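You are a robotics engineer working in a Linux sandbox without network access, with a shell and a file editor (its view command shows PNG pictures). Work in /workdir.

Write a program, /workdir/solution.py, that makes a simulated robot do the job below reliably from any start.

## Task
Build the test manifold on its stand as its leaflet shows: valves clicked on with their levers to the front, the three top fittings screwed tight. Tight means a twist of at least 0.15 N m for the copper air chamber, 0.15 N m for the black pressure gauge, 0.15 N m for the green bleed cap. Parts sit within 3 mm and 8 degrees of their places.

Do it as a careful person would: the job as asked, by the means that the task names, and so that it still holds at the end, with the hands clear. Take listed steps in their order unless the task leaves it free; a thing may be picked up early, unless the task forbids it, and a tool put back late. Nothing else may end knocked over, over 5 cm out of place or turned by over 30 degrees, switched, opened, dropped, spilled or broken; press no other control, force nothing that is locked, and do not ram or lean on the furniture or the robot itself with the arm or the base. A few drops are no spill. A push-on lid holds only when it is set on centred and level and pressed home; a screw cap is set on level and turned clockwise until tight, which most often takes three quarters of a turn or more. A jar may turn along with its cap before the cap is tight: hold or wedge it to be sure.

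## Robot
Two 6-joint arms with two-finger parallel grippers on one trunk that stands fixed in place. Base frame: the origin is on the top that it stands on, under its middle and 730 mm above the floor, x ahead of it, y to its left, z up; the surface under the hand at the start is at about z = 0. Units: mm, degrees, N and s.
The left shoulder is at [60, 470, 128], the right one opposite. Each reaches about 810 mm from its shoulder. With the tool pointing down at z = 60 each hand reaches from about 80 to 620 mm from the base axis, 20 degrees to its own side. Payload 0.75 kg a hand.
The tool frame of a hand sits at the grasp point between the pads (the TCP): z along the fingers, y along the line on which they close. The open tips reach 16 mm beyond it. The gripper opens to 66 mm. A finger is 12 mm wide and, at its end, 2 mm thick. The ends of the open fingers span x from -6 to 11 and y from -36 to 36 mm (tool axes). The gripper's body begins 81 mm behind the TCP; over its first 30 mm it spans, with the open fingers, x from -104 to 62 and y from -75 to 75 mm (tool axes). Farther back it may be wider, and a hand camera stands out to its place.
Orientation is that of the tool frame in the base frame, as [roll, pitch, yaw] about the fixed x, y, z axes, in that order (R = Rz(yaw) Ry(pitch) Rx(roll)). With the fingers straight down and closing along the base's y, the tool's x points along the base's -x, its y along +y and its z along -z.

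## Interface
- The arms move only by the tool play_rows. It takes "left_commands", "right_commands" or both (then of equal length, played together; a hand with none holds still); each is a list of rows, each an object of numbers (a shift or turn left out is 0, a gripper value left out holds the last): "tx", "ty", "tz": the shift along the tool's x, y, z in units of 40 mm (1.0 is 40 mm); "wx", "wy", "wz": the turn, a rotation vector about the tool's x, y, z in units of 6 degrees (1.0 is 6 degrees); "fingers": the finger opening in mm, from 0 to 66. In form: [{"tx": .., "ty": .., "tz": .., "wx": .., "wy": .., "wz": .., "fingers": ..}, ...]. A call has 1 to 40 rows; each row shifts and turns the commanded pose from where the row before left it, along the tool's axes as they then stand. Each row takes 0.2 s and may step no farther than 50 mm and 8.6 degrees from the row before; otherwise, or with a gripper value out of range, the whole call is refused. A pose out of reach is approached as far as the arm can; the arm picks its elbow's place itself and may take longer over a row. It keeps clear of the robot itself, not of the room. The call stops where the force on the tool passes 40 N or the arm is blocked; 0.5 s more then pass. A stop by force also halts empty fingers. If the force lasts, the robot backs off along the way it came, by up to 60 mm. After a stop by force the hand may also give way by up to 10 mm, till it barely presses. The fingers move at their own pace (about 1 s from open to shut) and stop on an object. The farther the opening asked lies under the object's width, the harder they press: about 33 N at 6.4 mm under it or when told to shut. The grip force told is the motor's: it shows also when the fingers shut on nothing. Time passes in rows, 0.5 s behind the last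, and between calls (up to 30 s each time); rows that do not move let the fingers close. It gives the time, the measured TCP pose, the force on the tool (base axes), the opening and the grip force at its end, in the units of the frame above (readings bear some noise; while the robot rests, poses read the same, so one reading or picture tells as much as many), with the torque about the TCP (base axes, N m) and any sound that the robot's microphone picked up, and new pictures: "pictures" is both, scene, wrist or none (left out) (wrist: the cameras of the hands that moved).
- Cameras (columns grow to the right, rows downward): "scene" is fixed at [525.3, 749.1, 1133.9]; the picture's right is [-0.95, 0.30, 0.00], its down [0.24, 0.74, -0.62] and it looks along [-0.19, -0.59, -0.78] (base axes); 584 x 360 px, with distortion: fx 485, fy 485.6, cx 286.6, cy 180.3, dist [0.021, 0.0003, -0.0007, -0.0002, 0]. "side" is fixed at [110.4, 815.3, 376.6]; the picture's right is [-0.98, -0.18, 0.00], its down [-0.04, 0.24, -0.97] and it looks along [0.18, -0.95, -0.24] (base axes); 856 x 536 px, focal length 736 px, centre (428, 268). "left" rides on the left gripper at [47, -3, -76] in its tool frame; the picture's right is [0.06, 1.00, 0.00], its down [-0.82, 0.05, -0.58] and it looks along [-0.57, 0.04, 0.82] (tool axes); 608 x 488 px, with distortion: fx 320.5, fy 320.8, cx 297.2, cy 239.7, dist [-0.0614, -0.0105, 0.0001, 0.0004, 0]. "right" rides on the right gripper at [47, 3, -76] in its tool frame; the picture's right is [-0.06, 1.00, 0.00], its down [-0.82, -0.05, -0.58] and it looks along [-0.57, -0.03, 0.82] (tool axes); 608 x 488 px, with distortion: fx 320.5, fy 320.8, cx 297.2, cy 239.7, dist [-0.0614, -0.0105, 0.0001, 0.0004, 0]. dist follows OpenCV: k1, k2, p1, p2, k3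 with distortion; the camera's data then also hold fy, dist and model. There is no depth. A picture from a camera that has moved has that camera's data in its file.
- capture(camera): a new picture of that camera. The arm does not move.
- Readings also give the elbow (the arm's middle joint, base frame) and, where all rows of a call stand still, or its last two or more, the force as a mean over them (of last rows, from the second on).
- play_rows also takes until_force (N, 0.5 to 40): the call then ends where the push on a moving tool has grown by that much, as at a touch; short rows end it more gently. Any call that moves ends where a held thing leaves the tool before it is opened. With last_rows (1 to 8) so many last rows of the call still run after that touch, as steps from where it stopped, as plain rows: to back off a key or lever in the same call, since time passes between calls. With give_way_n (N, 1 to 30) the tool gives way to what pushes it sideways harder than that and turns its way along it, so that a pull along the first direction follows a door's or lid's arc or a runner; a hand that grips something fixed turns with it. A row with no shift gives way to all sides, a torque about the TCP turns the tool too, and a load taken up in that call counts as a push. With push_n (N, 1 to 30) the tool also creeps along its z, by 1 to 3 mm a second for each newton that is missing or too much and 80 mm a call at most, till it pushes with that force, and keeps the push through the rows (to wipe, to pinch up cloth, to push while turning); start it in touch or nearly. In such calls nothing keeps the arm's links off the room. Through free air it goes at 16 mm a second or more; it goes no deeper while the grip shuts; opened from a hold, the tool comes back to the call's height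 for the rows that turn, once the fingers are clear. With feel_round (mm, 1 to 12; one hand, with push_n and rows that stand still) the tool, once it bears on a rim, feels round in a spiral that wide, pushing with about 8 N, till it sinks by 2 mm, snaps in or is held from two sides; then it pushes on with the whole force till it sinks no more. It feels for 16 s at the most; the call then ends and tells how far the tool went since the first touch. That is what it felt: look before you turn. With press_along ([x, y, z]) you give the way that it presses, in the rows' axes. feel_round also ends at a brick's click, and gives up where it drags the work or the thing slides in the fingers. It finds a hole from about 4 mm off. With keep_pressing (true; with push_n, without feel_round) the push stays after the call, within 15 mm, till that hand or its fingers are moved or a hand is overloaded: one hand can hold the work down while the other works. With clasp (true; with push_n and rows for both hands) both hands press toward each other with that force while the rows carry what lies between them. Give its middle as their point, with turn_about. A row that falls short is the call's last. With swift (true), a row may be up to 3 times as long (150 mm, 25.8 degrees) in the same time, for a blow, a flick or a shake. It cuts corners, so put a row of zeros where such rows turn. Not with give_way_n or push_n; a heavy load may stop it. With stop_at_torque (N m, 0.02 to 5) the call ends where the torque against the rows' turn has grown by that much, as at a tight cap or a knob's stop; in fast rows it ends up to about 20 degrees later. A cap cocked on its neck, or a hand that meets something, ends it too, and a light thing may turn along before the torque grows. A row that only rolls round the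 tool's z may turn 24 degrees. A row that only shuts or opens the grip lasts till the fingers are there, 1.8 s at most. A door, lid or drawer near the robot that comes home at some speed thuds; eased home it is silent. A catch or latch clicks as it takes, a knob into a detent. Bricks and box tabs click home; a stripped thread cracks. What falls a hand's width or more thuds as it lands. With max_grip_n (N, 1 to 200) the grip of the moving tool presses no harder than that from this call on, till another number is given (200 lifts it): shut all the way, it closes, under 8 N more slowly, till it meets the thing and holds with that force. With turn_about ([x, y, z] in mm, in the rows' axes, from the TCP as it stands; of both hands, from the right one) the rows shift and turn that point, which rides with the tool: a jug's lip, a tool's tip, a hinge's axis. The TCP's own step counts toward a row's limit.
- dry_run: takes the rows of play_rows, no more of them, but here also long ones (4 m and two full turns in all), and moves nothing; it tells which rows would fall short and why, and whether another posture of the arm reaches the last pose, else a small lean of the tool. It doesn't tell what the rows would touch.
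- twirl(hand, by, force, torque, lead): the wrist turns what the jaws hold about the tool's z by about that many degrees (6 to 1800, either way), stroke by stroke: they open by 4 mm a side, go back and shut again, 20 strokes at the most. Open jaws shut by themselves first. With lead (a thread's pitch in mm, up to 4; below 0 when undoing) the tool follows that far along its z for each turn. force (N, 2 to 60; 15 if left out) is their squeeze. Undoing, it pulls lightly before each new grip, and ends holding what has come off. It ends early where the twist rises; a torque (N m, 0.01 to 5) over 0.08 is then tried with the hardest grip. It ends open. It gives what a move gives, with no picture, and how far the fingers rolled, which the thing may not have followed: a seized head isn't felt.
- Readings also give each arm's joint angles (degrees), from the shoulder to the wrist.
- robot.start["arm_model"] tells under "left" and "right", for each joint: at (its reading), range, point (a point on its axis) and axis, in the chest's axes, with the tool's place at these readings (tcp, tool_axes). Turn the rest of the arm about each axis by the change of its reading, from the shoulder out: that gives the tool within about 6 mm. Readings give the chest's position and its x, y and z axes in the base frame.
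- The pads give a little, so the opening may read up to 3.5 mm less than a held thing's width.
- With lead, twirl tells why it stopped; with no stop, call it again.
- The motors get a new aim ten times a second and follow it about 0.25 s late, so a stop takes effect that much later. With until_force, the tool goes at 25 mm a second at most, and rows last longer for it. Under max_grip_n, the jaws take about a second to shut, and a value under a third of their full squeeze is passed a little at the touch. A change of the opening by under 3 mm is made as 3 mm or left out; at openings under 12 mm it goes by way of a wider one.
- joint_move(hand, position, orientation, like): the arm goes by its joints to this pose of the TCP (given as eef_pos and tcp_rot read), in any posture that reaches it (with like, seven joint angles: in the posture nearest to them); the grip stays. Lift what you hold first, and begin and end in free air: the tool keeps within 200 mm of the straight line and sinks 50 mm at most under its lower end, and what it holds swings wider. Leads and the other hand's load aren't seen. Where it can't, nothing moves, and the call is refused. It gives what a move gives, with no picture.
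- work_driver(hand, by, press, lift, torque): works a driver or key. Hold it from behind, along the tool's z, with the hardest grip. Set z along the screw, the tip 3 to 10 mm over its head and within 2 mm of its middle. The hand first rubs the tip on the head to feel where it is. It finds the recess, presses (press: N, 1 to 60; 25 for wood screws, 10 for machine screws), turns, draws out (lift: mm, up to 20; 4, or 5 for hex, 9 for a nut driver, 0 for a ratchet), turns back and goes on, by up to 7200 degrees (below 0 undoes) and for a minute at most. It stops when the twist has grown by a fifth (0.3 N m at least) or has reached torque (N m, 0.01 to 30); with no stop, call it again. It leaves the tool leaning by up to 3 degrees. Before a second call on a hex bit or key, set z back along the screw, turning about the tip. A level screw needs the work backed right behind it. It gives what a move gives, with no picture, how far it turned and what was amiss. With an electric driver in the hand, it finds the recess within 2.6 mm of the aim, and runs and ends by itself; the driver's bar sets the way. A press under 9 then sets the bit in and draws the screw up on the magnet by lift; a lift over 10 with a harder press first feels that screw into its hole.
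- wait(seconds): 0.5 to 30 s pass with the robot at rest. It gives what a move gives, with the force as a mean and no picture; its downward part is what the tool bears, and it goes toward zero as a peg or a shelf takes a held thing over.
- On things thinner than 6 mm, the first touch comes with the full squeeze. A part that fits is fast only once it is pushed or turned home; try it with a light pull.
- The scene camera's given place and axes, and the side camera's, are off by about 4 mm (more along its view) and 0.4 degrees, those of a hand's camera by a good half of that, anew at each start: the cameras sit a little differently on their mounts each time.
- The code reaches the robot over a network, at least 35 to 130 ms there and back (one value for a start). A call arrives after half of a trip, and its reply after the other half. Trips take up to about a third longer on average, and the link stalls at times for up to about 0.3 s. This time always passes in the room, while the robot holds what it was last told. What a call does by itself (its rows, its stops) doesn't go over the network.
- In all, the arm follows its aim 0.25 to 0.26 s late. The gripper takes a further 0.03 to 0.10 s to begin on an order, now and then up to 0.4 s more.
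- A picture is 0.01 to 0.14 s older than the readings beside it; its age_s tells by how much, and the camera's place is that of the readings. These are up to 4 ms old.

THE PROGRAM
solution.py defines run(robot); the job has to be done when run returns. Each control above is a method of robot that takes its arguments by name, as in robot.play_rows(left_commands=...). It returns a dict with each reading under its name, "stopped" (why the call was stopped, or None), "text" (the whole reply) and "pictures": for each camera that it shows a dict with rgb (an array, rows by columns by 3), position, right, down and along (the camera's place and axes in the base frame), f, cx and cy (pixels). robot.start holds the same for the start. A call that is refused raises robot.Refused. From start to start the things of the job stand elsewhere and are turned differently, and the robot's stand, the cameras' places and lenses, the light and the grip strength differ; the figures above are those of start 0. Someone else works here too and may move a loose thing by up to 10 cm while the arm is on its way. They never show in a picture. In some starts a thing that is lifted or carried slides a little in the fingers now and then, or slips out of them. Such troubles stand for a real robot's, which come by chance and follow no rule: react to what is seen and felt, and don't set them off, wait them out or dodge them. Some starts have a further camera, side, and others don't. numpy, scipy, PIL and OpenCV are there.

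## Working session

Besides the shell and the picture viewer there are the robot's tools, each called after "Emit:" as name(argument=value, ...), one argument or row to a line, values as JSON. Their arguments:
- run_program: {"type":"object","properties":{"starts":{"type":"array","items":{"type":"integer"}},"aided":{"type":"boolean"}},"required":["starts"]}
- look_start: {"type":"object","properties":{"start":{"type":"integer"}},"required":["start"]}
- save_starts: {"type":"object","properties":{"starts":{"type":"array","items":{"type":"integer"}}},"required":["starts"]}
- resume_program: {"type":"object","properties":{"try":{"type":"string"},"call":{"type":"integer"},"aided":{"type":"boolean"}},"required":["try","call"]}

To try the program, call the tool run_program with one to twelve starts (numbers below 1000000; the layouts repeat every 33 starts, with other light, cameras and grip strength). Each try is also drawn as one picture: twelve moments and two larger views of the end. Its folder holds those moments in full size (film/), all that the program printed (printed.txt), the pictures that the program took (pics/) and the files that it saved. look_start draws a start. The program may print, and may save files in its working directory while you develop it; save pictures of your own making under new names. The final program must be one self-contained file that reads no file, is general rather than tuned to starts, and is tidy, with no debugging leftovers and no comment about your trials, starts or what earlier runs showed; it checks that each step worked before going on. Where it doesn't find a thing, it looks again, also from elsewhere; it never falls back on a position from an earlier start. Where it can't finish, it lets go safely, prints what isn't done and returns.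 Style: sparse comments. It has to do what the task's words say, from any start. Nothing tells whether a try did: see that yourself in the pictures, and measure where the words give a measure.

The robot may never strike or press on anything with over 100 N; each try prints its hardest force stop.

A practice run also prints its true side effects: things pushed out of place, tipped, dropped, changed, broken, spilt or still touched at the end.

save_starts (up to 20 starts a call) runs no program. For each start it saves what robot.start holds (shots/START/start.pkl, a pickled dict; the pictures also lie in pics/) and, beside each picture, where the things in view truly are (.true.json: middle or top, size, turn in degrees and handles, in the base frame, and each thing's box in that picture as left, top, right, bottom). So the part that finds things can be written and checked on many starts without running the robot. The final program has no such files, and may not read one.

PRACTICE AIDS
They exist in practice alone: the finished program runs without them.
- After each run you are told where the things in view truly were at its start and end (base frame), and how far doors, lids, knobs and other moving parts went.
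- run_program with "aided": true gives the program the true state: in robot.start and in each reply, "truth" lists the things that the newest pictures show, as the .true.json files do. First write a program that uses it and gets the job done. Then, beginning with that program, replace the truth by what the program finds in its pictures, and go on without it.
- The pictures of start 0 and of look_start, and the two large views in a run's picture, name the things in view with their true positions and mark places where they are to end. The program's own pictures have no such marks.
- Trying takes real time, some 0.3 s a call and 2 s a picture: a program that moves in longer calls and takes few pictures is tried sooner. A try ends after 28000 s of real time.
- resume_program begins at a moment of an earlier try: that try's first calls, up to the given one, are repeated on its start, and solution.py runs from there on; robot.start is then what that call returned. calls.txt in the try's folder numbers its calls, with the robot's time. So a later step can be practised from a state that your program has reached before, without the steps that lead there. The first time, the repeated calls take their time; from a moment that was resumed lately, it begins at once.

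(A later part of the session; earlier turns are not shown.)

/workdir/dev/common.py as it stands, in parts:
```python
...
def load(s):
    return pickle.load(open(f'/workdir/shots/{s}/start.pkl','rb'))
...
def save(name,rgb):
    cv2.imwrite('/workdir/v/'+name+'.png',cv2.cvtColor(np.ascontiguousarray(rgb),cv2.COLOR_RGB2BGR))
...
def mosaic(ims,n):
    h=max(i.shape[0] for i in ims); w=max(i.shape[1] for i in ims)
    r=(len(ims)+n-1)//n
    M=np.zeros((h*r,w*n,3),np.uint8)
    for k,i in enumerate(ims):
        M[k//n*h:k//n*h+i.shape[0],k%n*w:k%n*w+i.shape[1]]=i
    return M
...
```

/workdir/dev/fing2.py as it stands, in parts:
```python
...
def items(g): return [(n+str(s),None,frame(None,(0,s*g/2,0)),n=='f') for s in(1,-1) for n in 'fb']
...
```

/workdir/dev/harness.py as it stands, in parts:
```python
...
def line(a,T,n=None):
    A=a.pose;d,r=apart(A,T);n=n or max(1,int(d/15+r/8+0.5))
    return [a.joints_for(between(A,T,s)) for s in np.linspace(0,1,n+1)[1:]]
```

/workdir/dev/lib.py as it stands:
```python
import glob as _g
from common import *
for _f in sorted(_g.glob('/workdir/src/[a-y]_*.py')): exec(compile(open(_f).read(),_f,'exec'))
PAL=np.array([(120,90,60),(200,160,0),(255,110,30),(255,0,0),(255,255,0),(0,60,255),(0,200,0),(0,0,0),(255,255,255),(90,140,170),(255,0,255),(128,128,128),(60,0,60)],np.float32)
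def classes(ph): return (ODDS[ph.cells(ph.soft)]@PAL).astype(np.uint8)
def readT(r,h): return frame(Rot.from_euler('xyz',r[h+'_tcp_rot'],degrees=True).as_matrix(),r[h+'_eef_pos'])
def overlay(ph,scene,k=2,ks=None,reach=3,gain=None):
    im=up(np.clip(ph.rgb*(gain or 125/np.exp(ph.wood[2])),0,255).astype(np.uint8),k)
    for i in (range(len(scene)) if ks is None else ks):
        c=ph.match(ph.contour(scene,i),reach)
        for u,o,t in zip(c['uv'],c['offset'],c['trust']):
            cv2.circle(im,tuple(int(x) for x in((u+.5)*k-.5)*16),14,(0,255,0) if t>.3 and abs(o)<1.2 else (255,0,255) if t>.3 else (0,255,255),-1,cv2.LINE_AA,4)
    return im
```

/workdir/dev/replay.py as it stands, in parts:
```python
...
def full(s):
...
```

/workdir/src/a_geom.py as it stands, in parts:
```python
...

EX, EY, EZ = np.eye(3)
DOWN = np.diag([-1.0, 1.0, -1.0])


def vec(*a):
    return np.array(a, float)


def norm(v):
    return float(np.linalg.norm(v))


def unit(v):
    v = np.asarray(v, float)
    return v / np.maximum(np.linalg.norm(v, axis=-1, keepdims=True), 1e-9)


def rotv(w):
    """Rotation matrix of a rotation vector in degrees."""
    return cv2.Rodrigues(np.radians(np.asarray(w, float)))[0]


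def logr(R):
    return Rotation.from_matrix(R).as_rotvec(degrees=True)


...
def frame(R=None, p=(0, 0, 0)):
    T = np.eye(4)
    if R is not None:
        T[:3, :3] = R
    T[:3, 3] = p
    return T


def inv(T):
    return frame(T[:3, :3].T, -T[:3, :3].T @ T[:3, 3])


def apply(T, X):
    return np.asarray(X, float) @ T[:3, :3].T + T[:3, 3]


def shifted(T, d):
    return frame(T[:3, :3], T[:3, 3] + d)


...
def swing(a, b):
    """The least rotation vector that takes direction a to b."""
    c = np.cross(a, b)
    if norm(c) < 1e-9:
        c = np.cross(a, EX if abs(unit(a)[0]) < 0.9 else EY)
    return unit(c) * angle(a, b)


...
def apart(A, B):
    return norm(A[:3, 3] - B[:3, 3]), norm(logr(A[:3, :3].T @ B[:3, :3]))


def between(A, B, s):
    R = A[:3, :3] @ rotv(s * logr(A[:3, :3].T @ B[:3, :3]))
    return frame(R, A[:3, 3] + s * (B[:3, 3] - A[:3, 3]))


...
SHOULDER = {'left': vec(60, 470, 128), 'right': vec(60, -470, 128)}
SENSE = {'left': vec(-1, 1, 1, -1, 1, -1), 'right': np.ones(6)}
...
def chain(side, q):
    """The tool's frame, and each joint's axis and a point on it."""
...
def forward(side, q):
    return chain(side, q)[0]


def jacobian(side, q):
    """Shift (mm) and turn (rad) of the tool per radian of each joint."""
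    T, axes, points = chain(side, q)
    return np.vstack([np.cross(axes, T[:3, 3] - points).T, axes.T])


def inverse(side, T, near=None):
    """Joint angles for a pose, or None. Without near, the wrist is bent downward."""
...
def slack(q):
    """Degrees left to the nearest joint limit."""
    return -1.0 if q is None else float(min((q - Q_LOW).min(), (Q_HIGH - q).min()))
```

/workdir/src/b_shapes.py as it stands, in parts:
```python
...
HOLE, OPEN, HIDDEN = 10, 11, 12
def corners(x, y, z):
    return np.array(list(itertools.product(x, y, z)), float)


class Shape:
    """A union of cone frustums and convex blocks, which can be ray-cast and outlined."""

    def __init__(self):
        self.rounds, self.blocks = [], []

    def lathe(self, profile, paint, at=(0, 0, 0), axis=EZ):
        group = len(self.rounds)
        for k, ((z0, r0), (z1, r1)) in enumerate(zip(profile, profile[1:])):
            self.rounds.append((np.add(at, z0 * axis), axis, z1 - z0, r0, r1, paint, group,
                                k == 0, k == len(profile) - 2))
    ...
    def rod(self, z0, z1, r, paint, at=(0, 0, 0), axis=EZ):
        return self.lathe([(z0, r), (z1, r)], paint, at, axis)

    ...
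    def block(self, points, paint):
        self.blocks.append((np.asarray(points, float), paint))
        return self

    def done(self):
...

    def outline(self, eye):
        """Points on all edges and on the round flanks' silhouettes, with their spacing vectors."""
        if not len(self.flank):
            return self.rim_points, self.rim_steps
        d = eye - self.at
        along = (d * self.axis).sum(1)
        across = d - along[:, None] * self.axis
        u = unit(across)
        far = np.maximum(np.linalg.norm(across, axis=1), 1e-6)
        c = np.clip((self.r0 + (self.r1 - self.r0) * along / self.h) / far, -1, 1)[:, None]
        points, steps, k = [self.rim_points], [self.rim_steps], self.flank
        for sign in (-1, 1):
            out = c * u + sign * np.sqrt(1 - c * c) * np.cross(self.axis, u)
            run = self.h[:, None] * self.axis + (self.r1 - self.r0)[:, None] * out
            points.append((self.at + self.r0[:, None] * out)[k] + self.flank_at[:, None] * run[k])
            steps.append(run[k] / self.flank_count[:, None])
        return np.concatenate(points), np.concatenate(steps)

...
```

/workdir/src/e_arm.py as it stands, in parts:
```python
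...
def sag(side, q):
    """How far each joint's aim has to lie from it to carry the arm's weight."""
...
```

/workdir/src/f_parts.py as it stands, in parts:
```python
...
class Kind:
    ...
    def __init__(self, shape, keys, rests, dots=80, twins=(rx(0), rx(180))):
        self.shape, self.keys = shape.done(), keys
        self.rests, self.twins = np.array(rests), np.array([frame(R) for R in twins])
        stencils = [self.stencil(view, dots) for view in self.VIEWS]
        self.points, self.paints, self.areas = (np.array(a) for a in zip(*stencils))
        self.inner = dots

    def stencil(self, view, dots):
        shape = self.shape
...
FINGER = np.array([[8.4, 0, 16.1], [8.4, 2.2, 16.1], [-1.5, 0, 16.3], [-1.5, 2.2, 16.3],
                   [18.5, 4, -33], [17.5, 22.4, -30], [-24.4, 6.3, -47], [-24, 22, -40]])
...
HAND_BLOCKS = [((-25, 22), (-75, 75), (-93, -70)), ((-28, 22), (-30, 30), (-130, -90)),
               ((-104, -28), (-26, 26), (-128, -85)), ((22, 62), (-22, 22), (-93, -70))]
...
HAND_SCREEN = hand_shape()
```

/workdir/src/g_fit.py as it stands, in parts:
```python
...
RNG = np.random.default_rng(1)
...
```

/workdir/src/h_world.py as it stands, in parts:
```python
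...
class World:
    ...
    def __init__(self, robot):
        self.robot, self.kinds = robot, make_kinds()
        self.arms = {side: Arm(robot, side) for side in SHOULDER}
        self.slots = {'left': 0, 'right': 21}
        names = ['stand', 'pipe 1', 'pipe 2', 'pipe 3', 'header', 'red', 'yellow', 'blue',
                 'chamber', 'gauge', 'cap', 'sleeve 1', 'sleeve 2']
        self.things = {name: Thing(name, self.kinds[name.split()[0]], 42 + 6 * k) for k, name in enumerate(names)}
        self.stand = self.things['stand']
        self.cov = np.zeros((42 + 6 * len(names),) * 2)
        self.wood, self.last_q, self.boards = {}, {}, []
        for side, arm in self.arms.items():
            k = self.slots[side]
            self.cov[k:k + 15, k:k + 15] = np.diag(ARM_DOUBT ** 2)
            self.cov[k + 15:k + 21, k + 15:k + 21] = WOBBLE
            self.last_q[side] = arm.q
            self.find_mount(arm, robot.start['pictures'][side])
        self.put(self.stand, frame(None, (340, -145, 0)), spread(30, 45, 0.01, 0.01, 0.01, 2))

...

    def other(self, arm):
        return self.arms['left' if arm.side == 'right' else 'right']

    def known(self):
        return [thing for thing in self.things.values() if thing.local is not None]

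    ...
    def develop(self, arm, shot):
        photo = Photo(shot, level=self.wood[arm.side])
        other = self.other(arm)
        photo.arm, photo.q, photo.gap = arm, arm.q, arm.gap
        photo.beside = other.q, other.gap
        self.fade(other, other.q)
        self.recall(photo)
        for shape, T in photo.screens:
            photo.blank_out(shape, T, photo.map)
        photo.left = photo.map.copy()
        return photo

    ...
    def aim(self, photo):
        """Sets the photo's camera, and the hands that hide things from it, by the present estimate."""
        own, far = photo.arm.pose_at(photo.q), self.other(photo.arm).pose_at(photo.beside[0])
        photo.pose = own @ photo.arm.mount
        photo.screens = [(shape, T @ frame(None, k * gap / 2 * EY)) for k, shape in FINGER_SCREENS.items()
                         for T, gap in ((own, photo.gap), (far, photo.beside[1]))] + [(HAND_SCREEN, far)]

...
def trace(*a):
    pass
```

```bash
cd /workdir; sed -n '14,70p' runs/010_start4/log.txt | cut -c1-420; cd dev; python -c "
from common import *
save('m',mosaic([cv2.imread('/workdir/runs/010_start4/%s.png'%n)[...,::-1] for n in 'ac'],2))"
```

```text
checkpoint survey 20 47.1
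snap ['stand'] [True]
err [-1.23 -1.5  -1.1  -0.14  0.34 -0.17]
snap ['stand'] [True]
err [-1.11 -1.51 -2.17 -0.22  0.24 -0.15]
snap ['stand'] [True]
gap 15.9 32.8
snap ['stand'] [True]
checkpoint stub 29 87.7
0 1 [1.5 0.  0.  0.  0.  0. ] [ 0.18  0.46 -0.22 -0.21  0.38  0.12] [ 0.48 -4.54  3.63] [0.45 0.07 0.04] None
0 2 [3. 0. 0. 0. 0. 0.] [ 0.39  0.47 -0.25 -0.62  0.43  0.32] [ 3.48 -6.39  3.94] [ 0.33 -0.01 -0.25] None
0 0 [0. 0. 0. 0. 0. 0.] [ 0.28  0.49 -0.26 -0.46  0.43  0.14] [1.31 0.7  5.54] [-0.25  0.    0.12] None
0 -1 [-1.5  0.   0.   0.   0.   0. ] [-0.    0.5  -0.25  0.12  0.41 -0.22] [-1.17  3.41  7.84] [-0.28  0.1   0.26] None
0 -2 [-3.  0.  0.  0.  0.  0.] [-0.26  0.48 -0.2   0.69  0.35 -0.35] [-4.07  5.89  4.92] [-0.32 -0.07  0.36] None
0 0 [0. 0. 0. 0. 0. 0.] [-0.17  0.46 -0.19  0.53  0.34 -0.08] [-1.21 -1.34  4.61] [0.32 0.12 0.07] None
1 1 [0.  0.6 0.  0.  0.  0. ] [-0.12  0.5  -0.24  0.44  0.4   0.02] [-3.29 -3.34 10.68] [0.27 0.07 0.03] None
1 2 [0.  1.2 0.  0.  0.  0. ] [-0.04  0.59 -0.35  0.26  0.55  0.08] [-5.41 -4.02 16.34] [ 0.28 -0.08 -0.16] None
1 0 [0. 0. 0. 0. 0. 0.] [-0.01  0.61 -0.42  0.16  0.66  0.17] [-2.   -2.01  5.85] [0.41 0.08 0.08] None
1 -1 [ 0.  -0.6  0.   0.   0.   0. ] [-0.01  0.61 -0.42  0.16  0.66  0.17] [1.36 1.38 3.83] [-0.37  0.24 -0.01] None
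1 -2 [ 0.  -1.2  0.   0.   0.   0. ] [-0.01  0.52 -0.31  0.18  0.5   0.15] [ 2.8   2.23 -0.21] [-0.39  0.22 -0.01] None
1 0 [0. 0. 0. 0. 0. 0.] [-0.02  0.45 -0.17  0.2   0.29  0.12] [1.35 1.49 8.13] [-0.4   0.26 -0.03] None
2 1 [0.  0.  0.8 0.  0.  0. ] [ 0.01  0.31  0.06  0.15 -0.03  0.16] [ 2.87  3.01 10.44] [-0.39  0.23 -0.03] None
2 2 [0.  0.  1.6 0.  0.  0. ] [ 0.02  0.1   0.4   0.11 -0.51  0.27] [ 5.37  6.38 10.82] [-0.47  0.17 -0.11] None
2 0 [0. 0. 0. 0. 0. 0.] [-0.01  0.13  0.33  0.18 -0.39  0.21] [-0.49  0.74  2.71] [ 0.22 -0.21  0.01] None
2 -1 [ 0.   0.  -0.8  0.   0.   0. ] [-0.02  0.35 -0.01  0.22  0.09  0.1 ] [-3.88 -2.64  0.49] [ 0.18 -0.24 -0.02] None
2 -2 [ 0.   0.  -1.6  0.   0.   0. ] [-0.02  0.52 -0.28  0.18  0.47  0.14] [-6.38 -5.33 -2.04] [ 0.24 -0.27 -0.02] None
2 0 [0. 0. 0. 0. 0. 0.] [-0.01  0.54 -0.29  0.18  0.46  0.15] [-0.84 -0.48  7.38] [-0.4   0.24  0.  ] None
3 1 [0.  0.  0.  1.5 0.  0. ] [-0.15  0.55 -0.3   0.51  0.49 -0.04] [-0.38 -2.57  9.62] [-0.51 -0.03  0.21] None
3 2 [0. 0. 0. 3. 0. 0.] [-0.6   0.52 -0.23  1.5   0.4  -0.46] [ 1.52 -2.78  7.6 ] [-0.61 -0.16  0.37] None
3 0 [0. 0. 0. 0. 0. 0.] [-0.19  0.5  -0.21  0.6   0.38  0.07] [-1.84 -0.28  6.61] [ 0.22  0.13 -0.29] None
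3 -1 [ 0.   0.   0.  -1.5  0.   0. ] [ 0.28  0.51 -0.23 -0.46  0.38  0.24] [-2.77  0.87  6.41] [ 0.44  0.11 -0.26] None
3 -2 [ 0.  0.  0. -3.  0.  0.] [ 0.67  0.52 -0.22 -1.35  0.36  0.25] [-5.86  0.77  5.6 ] [ 0.69 -0.03 -0.31] None
3 0 [0. 0. 0. 0. 0. 0.] [ 0.2   0.53 -0.23 -0.29  0.4  -0.33] [-0.03 -0.15  8.55] [-0.37  0.07  0.14] None
4 1 [0.  0.  0.  0.  1.5 0. ] [ 0.15  0.49 -0.19 -0.2   0.33 -0.32] [4.57 5.23 3.41] [-0.31 -0.08  0.14] None
4 2 [0. 0. 0. 0. 3. 0.] [ 0.12  0.54 -0.26 -0.12  0.43 -0.38] [10.26  9.97 -0.06] [ 0.   -0.39  0.17] None
4 0 [0. 0. 0. 0. 0. 0.] [ 0.12  0.54 -0.26 -0.13  0.43 -0.28] [-0.13  0.14  2.6 ] [ 0.36 -0.23  0.15] None
4 -1 [ 0.   0.   0.   0.  -1.5  0. ] [ 0.08  0.51 -0.19 -0.03  0.33 -0.37] [-4.68 -3.61 11.38] [-0.45  0.32  0.1 ] None
4 -2 [ 0.  0.  0.  0. -3.  0.] [ 0.07  0.33  0.1   0.01 -0.06 -0.42] [-10.05  -8.24  14.73] [-0.64  0.32  0.08] None
4 0 [0. 0. 0. 0. 0. 0.] [ 0.06  0.33  0.07  0.01 -0.03 -0.42] [-2.63 -1.97  5.02] [ 0.16 -0.15  0.11] None
5 1 [0. 0. 0. 0. 0. 2.] [ 0.14  0.31  0.12 -0.19 -0.14  0.94] [-0.07 -0.76  4.79] [0.01 0.03 0.51] None
5 2 [0. 0. 0. 0. 0. 4.] [ 0.16  0.35  0.06 -0.27 -0.07  3.01] [-0.16 -0.57  4.69] [-0.03  0.05  0.41] None
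5 0 [0. 0. 0. 0. 0. 0.] [ 0.04  0.29  0.09 -0.04 -0.09  1.18] [0.51 0.91 3.93] [-0.18  0.   -0.46] None
5 -1 [ 0.  0.  0.  0.  0. -2.] [-0.06  0.28  0.11  0.2  -0.12 -1.04] [-0.21  0.49  2.83] [-0.07 -0.02 -0.45] None
5 -2 [ 0.  0.  0.  0.  0. -4.] [-0.11  0.28  0.12  0.28 -0.17 -2.84] [-0.87  1.44  2.93] [ 0.08  0.05 -0.43] None
5 0 [0. 0. 0. 0. 0. 0.] [-0.03  0.33  0.03  0.13 -0.01 -1.47] [0.26 0.8  1.66] [ 0.13 -0.15  0.44] None
time: 133.4
left_eef_pos: [324.1, 255.1, 259.0]
left_tcp_rot: [-179.6, -2.2, -176.4]
left_ft_force: [-0.1, -0.4, -1.0]
left_mean force: [0.51, -0.16, -0.26]
left_ft_torque: [-0.01, 0.01, -0.01]
left_finger_gap: 65.9
left_finger_force: 0.0
left_joint angles: [38.0, -2.5, 0.0, 87.1, 1.9, 96.8, 41.8]
left_elbow: [96.9, 440.9, 430.0]
right_eef_pos: [359.0, -188.5, 54.4]
right_tcp_rot: [176.7, -0.7, -177.3]
```

View /workdir/v/m.png

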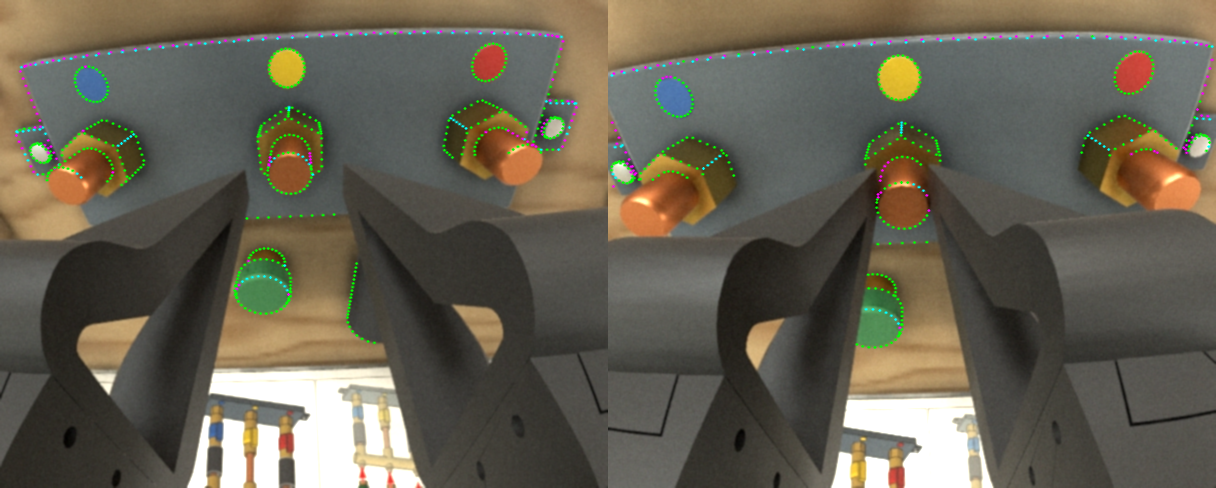

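```bash
cd /workdir/dev; cat > t2.py <<'E'
from lib import *
from PIL import Image,ImageDraw
im=np.full((520,1500,3),255,np.uint8)
for k,s in enumerate((4,14)):
    D=pickle.load(open(f'/workdir/runs/010_start{s}/stiff.pkl','rb'))
    X=np.array([a-q-sag('right',q) for a,q,F,M,t in D]);Y=np.array([-jacobian('right',q).T@np.r_[F/1000,M] for a,q,F,M,t in D])
    for j in range(6):
        c=np.polyfit(X[:,j],Y[:,j],1);print(s,j,c,np.std(np.polyval(c,X[:,j])-Y[:,j]).round(2),X[:,j].min().round(2),X[:,j].max().round(2))
        x=(X[:,j]/np.abs(X[:,j]).max()*110+125+250*j).astype(int);y=(-Y[:,j]/np.abs(Y[:,j]).max()*110+125+260*k).astype(int)
        cv2.line(im,(250*j+5,125+260*k),(250*j+245,125+260*k),(180,)*3);cv2.line(im,(250*j+125,5+260*k),(250*j+125,245+260*k),(180,)*3)
        cv2.polylines(im,[np.stack([x,y],1)],False,(150,150,255))
        for p in zip(x,y): cv2.circle(im,(int(p[0]),int(p[1])),3,(200,0,0),-1)
        cv2.putText(im,'%.1f deg %.1f Nm'%(np.abs(X[:,j]).max(),np.abs(Y[:,j]).max()),(250*j+5,20+260*k),0,0.45,(0,0,0))
save('m',im)
E
python t2.py
```

```text
4 0 [ 1.2  -0.12] 0.25 -2.74 2.61
4 1 [2.32 1.16] 1.19 -0.8 1.53
4 2 [ 2.95 -0.28] 0.96 -0.91 1.6
4 3 [ 0.83 -0.02] 0.17 -1.62 1.5
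4 4 [1.08 0.11] 0.38 -2.92 2.59
4 5 [0.41 0.01] 0.11 -1.17 1.48
14 0 [ 1.15 -0.01] 0.23 -2.66 3.01
14 1 [2.7  0.44] 1.44 -0.56 1.87
14 2 [3.46 0.84] 0.98 -0.96 1.14
14 3 [0.87 0.02] 0.17 -0.95 1.63
14 4 [1.22 0.08] 0.33 -2.82 2.93
14 5 [ 0.39 -0.02] 0.13 -1.28 1.27
```

View /workdir/v/m.png

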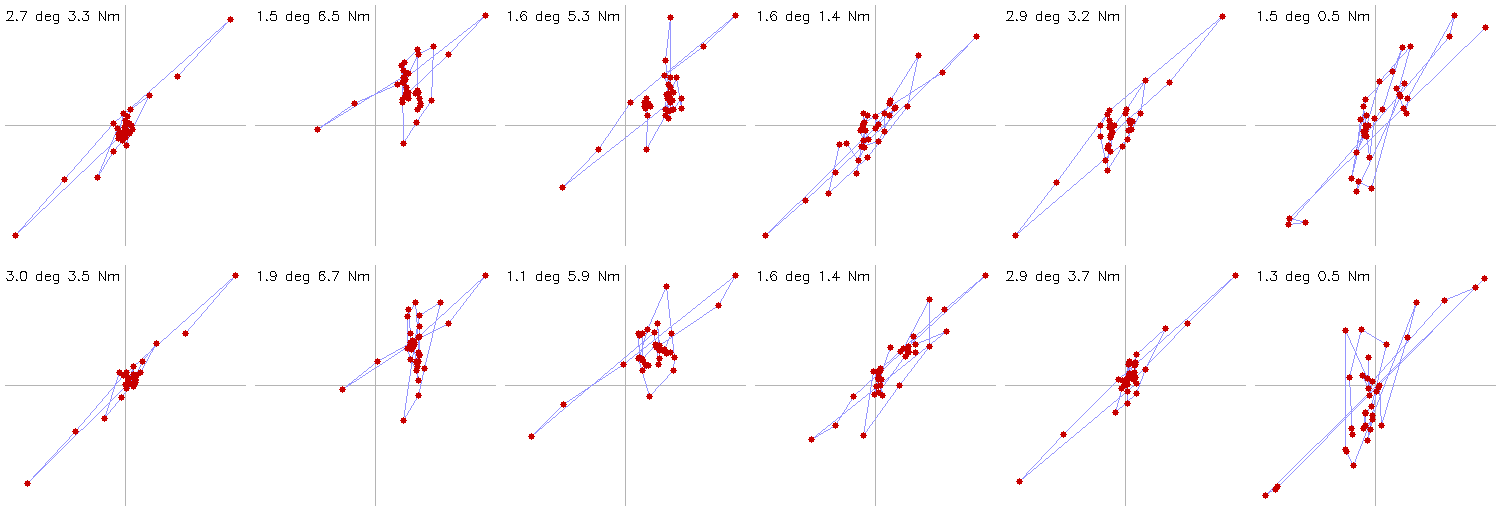

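```bash
cd /workdir; python - <<'E'
import re
p='src/b_shapes.py';s=open(p).read()
s=s.replace('''class Shape:
    """A union of cone frustums and convex blocks, which can be ray-cast and outlined."""
''','''def skin(points, step):
    """Points spread over the faces of a convex hull."""
    found = []
    for a, b, c in points[ConvexHull(points).simplices]:
        n = int(1.5 * max(norm(b - a), norm(c - a), norm(c - b)) / step) + 1
        i, j = np.triu_indices(n + 1)
        found.append(a + np.outer(i / n, b - a) + np.outer(1 - j / n, c - a))
    X = np.vstack([points] + found)
    return X[np.unique(np.floor(X / step), axis=0, return_index=True)[1]]


class Shape:
    """A union of cone frustums and convex blocks, which can be ray-cast and outlined."""
''')
s=s.replace('''    def outline(self, eye):''','''    def distance(self, X):
        """How far each point lies outside; never too high."""
        best = np.full(len(X), np.inf)
        if self.rounds:
            z = X @ self.axis.T - (self.at * self.axis).sum(1)
            far = (X * X).sum(1)[:, None] - 2 * X @ self.at.T + (self.at * self.at).sum(1)
            out = np.sqrt(np.maximum(far - z * z, 0)) - np.maximum(self.r0, self.r1)
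            over = np.maximum(-z, z - self.h)
            best = np.where((out > 0) & (over > 0), np.hypot(out, over), np.maximum(out, over)).min(1)
        for planes, _ in self.planes:
            best = np.minimum(best, (X @ planes[:, :3].T + planes[:, 3]).max(1))
        return best

    def outline(self, eye):''')
open(p,'w').write(s)
E
cat > src/e_arm.py <<'E'

# ---------------------------------------------------------------- arms

FRICTION = vec(0.25, 0.45, 0.38, 0.1, 0.08, 0.25)
STIFFNESS = vec(1.25, 4.5, 4.5, 0.88, 1.15, 0.42)
DROOP = vec(0, 0.161, 0.133, 1.0, 0.25, 3.3)
ROW_KEYS = 'tx', 'ty', 'tz', 'wx', 'wy', 'wz'


class Trouble(Exception):
    """A step did not go as planned."""


def sag(side, q):
    """How far each joint's aim has to lie from it to carry the arm's weight."""
    T, axes, points = chain(side, q)
    links = ((0.8, (points[1] + points[2]) / 2, 2), (0.7, (points[2] + points[3]) / 2, 4),
             (0.8, apply(T, (-10, 0, -110)), 6))
    torque = np.zeros(6)
    for mass, middle, joints in links:
        torque[:joints] += (np.cross(middle - points, 0.00981 * mass * EZ) * axes).sum(1)[:joints]
    return torque * DROOP


class Arm:
    """One arm: its readings, its estimated errors and the aim that its motors have."""

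    def __init__(self, robot, side):
        self.robot, self.side = robot, side
        self.offsets, self.base = np.zeros(6), np.zeros(3)
        self.mount, self.wobble = np.eye(4), np.zeros(6)
        self.read(robot.start)
        self.lag, self.sounds, self.mate = np.zeros(6), [], None
        self.aim = self.q + sag(side, self.q)

    def read(self, reply):
        side = self.side
        R = Rotation.from_euler('xyz', reply[side + '_tcp_rot'], degrees=True).as_matrix()
        told = np.delete(reply[side + '_joint angles'], 2) * SENSE[side]
        q = inverse(side, frame(R, reply[side + '_eef_pos']), told)
        self.q = told if q is None or np.abs(q - told).max() > 1 else q
        self.gap, self.grip = reply[side + '_finger_gap'], reply[side + '_finger_force']
        self.force = np.array(reply.get(side + '_mean force', reply[side + '_ft_force']), float)
        self.torque = np.array(reply[side + '_ft_torque'], float)

    def pose_at(self, q):
        T = shifted(forward(self.side, q + self.offsets), self.base)
        return frame(rotv(self.wobble[3:]) @ T[:3, :3], T[:3, 3] + self.wobble[:3])

    @property
    def pose(self):
        return self.pose_at(self.q)

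    def joints_for(self, T, spare=0):
        """The readings at which the tool truly has this pose, or None."""
        T = frame(rotv(-self.wobble[3:]) @ T[:3, :3], T[:3, 3] - self.wobble[:3] - self.base)
        q = inverse(self.side, T)
        return None if q is None or slack(q - self.offsets) < spare else q - self.offsets

    def line(self, A, B, spare=0):
        """Joint angles along the straight way between two poses, or None."""
        far, turn = apart(A, B)
        path = [self.joints_for(between(A, B, s), spare) for s in np.linspace(0, 1, 2 + int(far / 14 + turn / 8))]
        return None if any(q is None for q in path) or np.abs(np.diff(path, axis=0)).max() > 40 else path

    def strain(self, q, force, point, torque=(0, 0, 0)):
        """How far the aim has to lie from q for the hand to press on a point with this force and torque."""
        _, axes, points = chain(self.side, q + self.offsets)
        moment = np.cross(point - self.base - points, force) / 1000 + torque
        return (moment * axes).sum(1) / STIFFNESS

    def rows_to(self, aims, step):
        rows, last = [], self.aim
        for aim in aims:
            n = 1
            while True:
                poses = [forward(self.side, last + (aim - last) * s) for s in np.linspace(0, 1, n + 1)]
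                steps = [inv(a) @ b for a, b in zip(poses, poses[1:])]
                values = [np.r_[D[:3, 3] / 40, logr(D[:3, :3]) / 6] for D in steps]
                excess = max(max(norm(v[:3]) * 40 / step, norm(v[3:]) * 6 / 8.3) for v in values)
                excess = max(excess, np.abs(aim - last).max() / n / 12)
                if excess <= 1:
                    break
                n = max(n + 1, int(n * excess))
            rows += [dict(zip(ROW_KEYS, map(float, v))) for v in values]
            last = aim
        return rows

    def send(self, aims, step=45, fingers=None, picture=False, **options):
        """Plays the aims; sets .stopped if the robot did not go through with them."""
        rows = self.rows_to(aims, step)
        if fingers is not None:
            rows[0]['fingers'] = float(np.clip(fingers, 0, 66))
        for k in range(0, len(rows), 40):
            shown = 'wrist' if picture and k + 40 >= len(rows) else 'none'
            reply = self.robot.play_rows(**{self.side + '_commands': rows[k:k + 40]}, pictures=shown, **options)
            self.take(reply)
            if self.stopped:
                return reply
        self.aim = aims[-1]
        return reply

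    def take(self, reply):
        self.read(reply)
        self.mate.read(reply)
        self.stopped = reply['stopped'] or 'out of reach' in reply['text']
        trace('reply', self.side, reply)
        if self.stopped:
            self.anchor()

    def anchor(self):
        """Takes the arm to hang freely from its aim."""
        self.lag = np.zeros(6)
        self.aim = self.q + sag(self.side, self.q)

    def aims_for(self, path):
        """Aims that make up for the arm's weight and friction along a path."""
        aims, last = [], self.q
        for q in path:
            self.lag = self.lag + (FRICTION * np.sign(q - last) - self.lag) * np.minimum(1, np.abs(q - last) / 0.12)
            aims.append(q + sag(self.side, q) + self.lag)
            last = q
        return aims

    def play(self, path, free=True, **options):
        """Takes the joints through the path and then eases the aim, so that they don't creep on."""
        aims = self.aims_for(path)
        reply = self.send(aims + [aims[-1]] * 2 + [aims[-1] - self.lag], **options)
        self.lag = np.zeros(6)
        if free:
            self.anchor()
        return reply

    def fingers(self, opening, **options):
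        return self.send([self.aim] * 2, fingers=opening, **options)
E
cat > src/i_room.py <<'E'

# ---------------------------------------------------------------- keeping clear

FINGER_BLOCKS = [FINGER, corners((-25, 24), (3, 26), (-75, -46))]


def solid(blocks):
    shape = Shape()
    for points in blocks:
        shape.block(points, HIDDEN)
    return shape.done()


def hand_beads():
    """Balls that cover a hand: their middles, their radii and how they move with the opening."""
    fine, coarse = skin(FINGER, 3.5), np.vstack([skin(block, 9) for block in FINGER_BLOCKS])
    finger = np.vstack([FINGER, fine[fine[:, 2] > -14], coarse[coarse[:, 2] <= -14]])
    body = np.vstack([skin(corners(*block), 16) for block in HAND_BLOCKS])
    wrist = np.outer(np.arange(-230, -139, 22), EZ)
    radius = np.clip(-finger[:, 2] / 20, 0, 3)
    return (np.vstack([finger, finger * (1, -1, 1), body, wrist]),
            np.r_[radius, radius, [5] * len(body), [44] * len(wrist)],
            np.repeat([0.5, -0.5, 0], [len(finger), len(finger), len(body) + len(wrist)]))


BEADS, BEAD_RADII, BEAD_SLIDE = hand_beads()
FINGER_SOLIDS = {k: solid([block * (1, k, 1) for block in FINGER_BLOCKS]) for k in (1, -1)}
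LINK = Shape().rod(-40, 340, 42, HIDDEN).done()
LINK_MARKS = np.linspace(0, 1, 9)[:, None]
FIXTURES = [(Shape().rod(0, 1200, 45, HIDDEN).done(), frame(None, (-20, 0, 0)))] + [
    (solid([corners((-130, 62), (-75, 75), (0, 135))]), frame(None, p * (1, 1, 0))) for p in SHOULDER.values()]


def hand_points(gap):
    return BEADS + np.outer(BEAD_SLIDE * gap, EY)


def hand_solids(T, gap):
    return [(HAND_SCREEN, T)] + [(shape, T @ frame(None, k * gap / 2 * EY)) for k, shape in FINGER_SOLIDS.items()]


def arm_solids(arm, q, gap):
    joints = chain(arm.side, q + arm.offsets)[2][1:4] + arm.base
    links = [(LINK, frame(rotv(swing(EZ, b - a)), a)) for a, b in zip(joints, joints[1:])]
    return hand_solids(arm.pose_at(q), gap) + links


def clearance(solids, X, radii=0.0, limit=30.0):
    """The least gap between balls (..., n, 3) and (shape, pose) pairs, up to a limit."""
    flat = X.reshape(-1, 3)
    radii = np.broadcast_to(radii, X.shape[:-1]).ravel()
    gaps = np.full(len(flat), limit)
    low, high, squares = flat.min(0), flat.max(0), (flat * flat).sum(1)
    for shape, T in solids:
        middle = apply(T, shape.middle)
        if norm(middle - np.clip(middle, low, high)) < shape.radius + limit + 45:
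            i = np.flatnonzero(squares - 2 * flat @ middle + middle @ middle < (shape.radius + limit + radii) ** 2)
            if len(i):
                gaps[i] = np.minimum(gaps[i], shape.distance((flat[i] - T[:3, 3]) @ T[:3, :3]) - radii[i])
    return gaps.reshape(X.shape[:-1]).min(-1)


class Room:
    """What one arm has to keep clear of."""

    def __init__(self, world, arm, without=(), beside=None, more=()):
        self.arm, mate = arm, arm.mate
        things = [t for t in world.known() if t not in without and t.holder is not arm]
        self.solids = [(t.kind.shape, t.pose) for t in things] + world.boards + world.obstacles + FIXTURES
        self.solids += list(more) + (arm_solids(mate, mate.q, mate.gap) if beside is None else beside)
        self.load = next((apply(t.local, t.kind.skin) for t in world.known() if t.holder is arm and t not in without),
                         np.zeros((0, 3)))

    def gaps(self, path, gap, limit=30.0):
        arm, hand = self.arm, np.vstack([hand_points(gap), self.load])
        radii = np.r_[BEAD_RADII, np.zeros(len(self.load)), [45] * 14]
        X = []
        for q in path:
            shoulder, elbow, wrist = chain(arm.side, q + arm.offsets)[2][1:4] + arm.base
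            X.append(np.vstack([apply(arm.pose_at(q), hand), elbow + LINK_MARKS * (wrist - elbow),
                                elbow + LINK_MARKS[:5] * (shoulder - elbow)]))
        X = np.array(X)
        return np.minimum(clearance(self.solids, X, radii, limit), (X[..., 2] - radii).min(1))

    def passable(self, stops, gap, ends, margin):
        """Whether straight joint moves between the stops keep the margin, which may shrink to the ends' own."""
        path, side = [stops[0]], self.arm.side
        for a, b in zip(stops, stops[1:]):
            n = 1 + int(np.abs((b - a) * (9, 9, 7, 4, 4, 2)).sum() / 22)
            path += list(a + np.outer(np.arange(1, n + 1) / n, b - a))
        tools = np.array([forward(side, q)[:3, 3] for q in path])
        need = np.minimum(margin, np.minimum(ends[0] + 0.1 * np.linalg.norm(tools - tools[0], axis=1),
                                             ends[1] + 0.1 * np.linalg.norm(tools - tools[-1], axis=1)) - 1)
        order = np.argsort(np.arange(len(path)) * 0.618034 % 1)
        return all((self.gaps([path[k] for k in i], gap, margin + 1) >= need[i]).all()
                   for i in np.split(order, [3, 9, 20, 40]) if len(i))

    def route(self, goal, gap):
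        """Stops for a free way from where the arm is to the goal, or None."""
        arm, start = self.arm, self.arm.q
        ends = self.gaps([start, goal], gap)

        def lifted(q, far):
            """A posture near q, most often higher and nearer to the shoulder."""
            T = arm.pose_at(q)
            way = RNG.normal(0, 0.45, 3) + 0.8 * EZ - 0.3 * T[:3, 2] + 0.4 * unit(SHOULDER[arm.side] - T[:3, 3])
            found = arm.joints_for(shifted(T, way * RNG.uniform(0, far)), 2)
            return found if found is not None and np.abs(found - q).max() < 70 else q - RNG.uniform(0, far / 8) * EYE6[1]

        for margin in (20, 10):
            if self.passable([start, goal], gap, ends, margin):
                return [goal]
            for far in (90, 150, 220, 280):
                for k in range(12):
                    vias = [lifted((start + goal) / 2, far)] if k < 4 else [lifted(start, far), lifted(goal, far)]
                    if k > 8:
                        vias.insert(1, lifted((vias[0] + vias[1]) / 2, far))
                    if min(map(slack, vias)) > 0 and self.passable([start, *vias, goal], gap, ends, margin):
                        return vias + [goal]
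        return None
E
python - <<'E'
p='/workdir/src/a_geom.py';s=open(p).read()
s=s.replace("EX, EY, EZ = np.eye(3)\n","EX, EY, EZ = np.eye(3)\nEYE6 = np.eye(6)\n")
open(p,'w').write(s)
p='/workdir/src/h_world.py';s=open(p).read()
s=s.replace("self.wood, self.last_q, self.boards = {}, {}, []\n","self.wood, self.last_q, self.boards, self.obstacles = {}, {}, [], []\n        self.left, self.right = self.arms['left'], self.arms['right']\n        self.left.mate, self.right.mate = self.right, self.left\n")
s=s.replace('''    def other(self, arm):
        return self.arms['left' if arm.side == 'right' else 'right']

''','').replace("self.other(arm)","arm.mate").replace("self.other(photo.arm)","photo.arm.mate")
open(p,'w').write(s)
p='/workdir/src/f_parts.py';s=open(p).read()
s=s.replace("        self.inner = dots\n","        self.inner = dots\n        self.skin = np.vstack([skin(piece, 8) for piece in shape.pieces if np.ptp(piece, axis=0).min() > 0.1])\n")
open(p,'w').write(s)
E
cd dev; cat > t2.py <<'E'
from lib import *
import time
print(BEADS.shape)
for x,y,z in((340,-145,100),(340,-60,200),(310,-280,100)):
    T=frame(DOWN,(x,y,z));q=inverse('right',T);J=jacobian('right',q).copy();J[:3]/=1000
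    C=J@np.diag(1/np.degrees(STIFFNESS))@J.T
    print(q,'compliance mm/N',(C[:3,:3]*1000).round(2).tolist(),'tilt deg/N',np.degrees(C[3:,2]))
    Kc=np.linalg.inv(C);print('  K ez N/mm',Kc[:,2]/1000, 'pin',np.linalg.inv(C[:3,:3])[:,2]/1000)
E
python t2.py
```

```text
(749, 3)
[49.25 17.13 91.81  0.   71.06 49.25] compliance mm/N [[2.29, -1.15, 0.24], [-1.15, 1.94, 0.28], [0.24, 0.28, 1.03]] tilt deg/N [ 0.12 -0.1  -0.  ]
  K ez N/mm [ 1.15  1.34  1.81 -0.42  0.36  0.  ] pin [-0.29 -0.34  1.14]
[55.67 29.4  53.    0.   97.6  55.67] compliance mm/N [[3.11, -1.63, 0.03], [-1.63, 1.84, 0.04], [0.03, 0.04, 1.3]] tilt deg/N [ 0.15 -0.1  -0.  ]
  K ez N/mm [ 6.17  9.03  6.15 -2.01  1.37 -0.  ] pin [-0.03 -0.04  0.77]
[ 37.23  -2.94 118.8    0.    64.14  37.23] compliance mm/N [[1.39, -0.47, 0.3], [-0.47, 1.66, 0.23], [0.3, 0.23, 0.67]] tilt deg/N [ 0.08 -0.1   0.  ]
  K ez N/mm [ 0.59  0.45  2.36 -0.23  0.3  -0.  ] pin [-0.56 -0.42  1.9 ]
```

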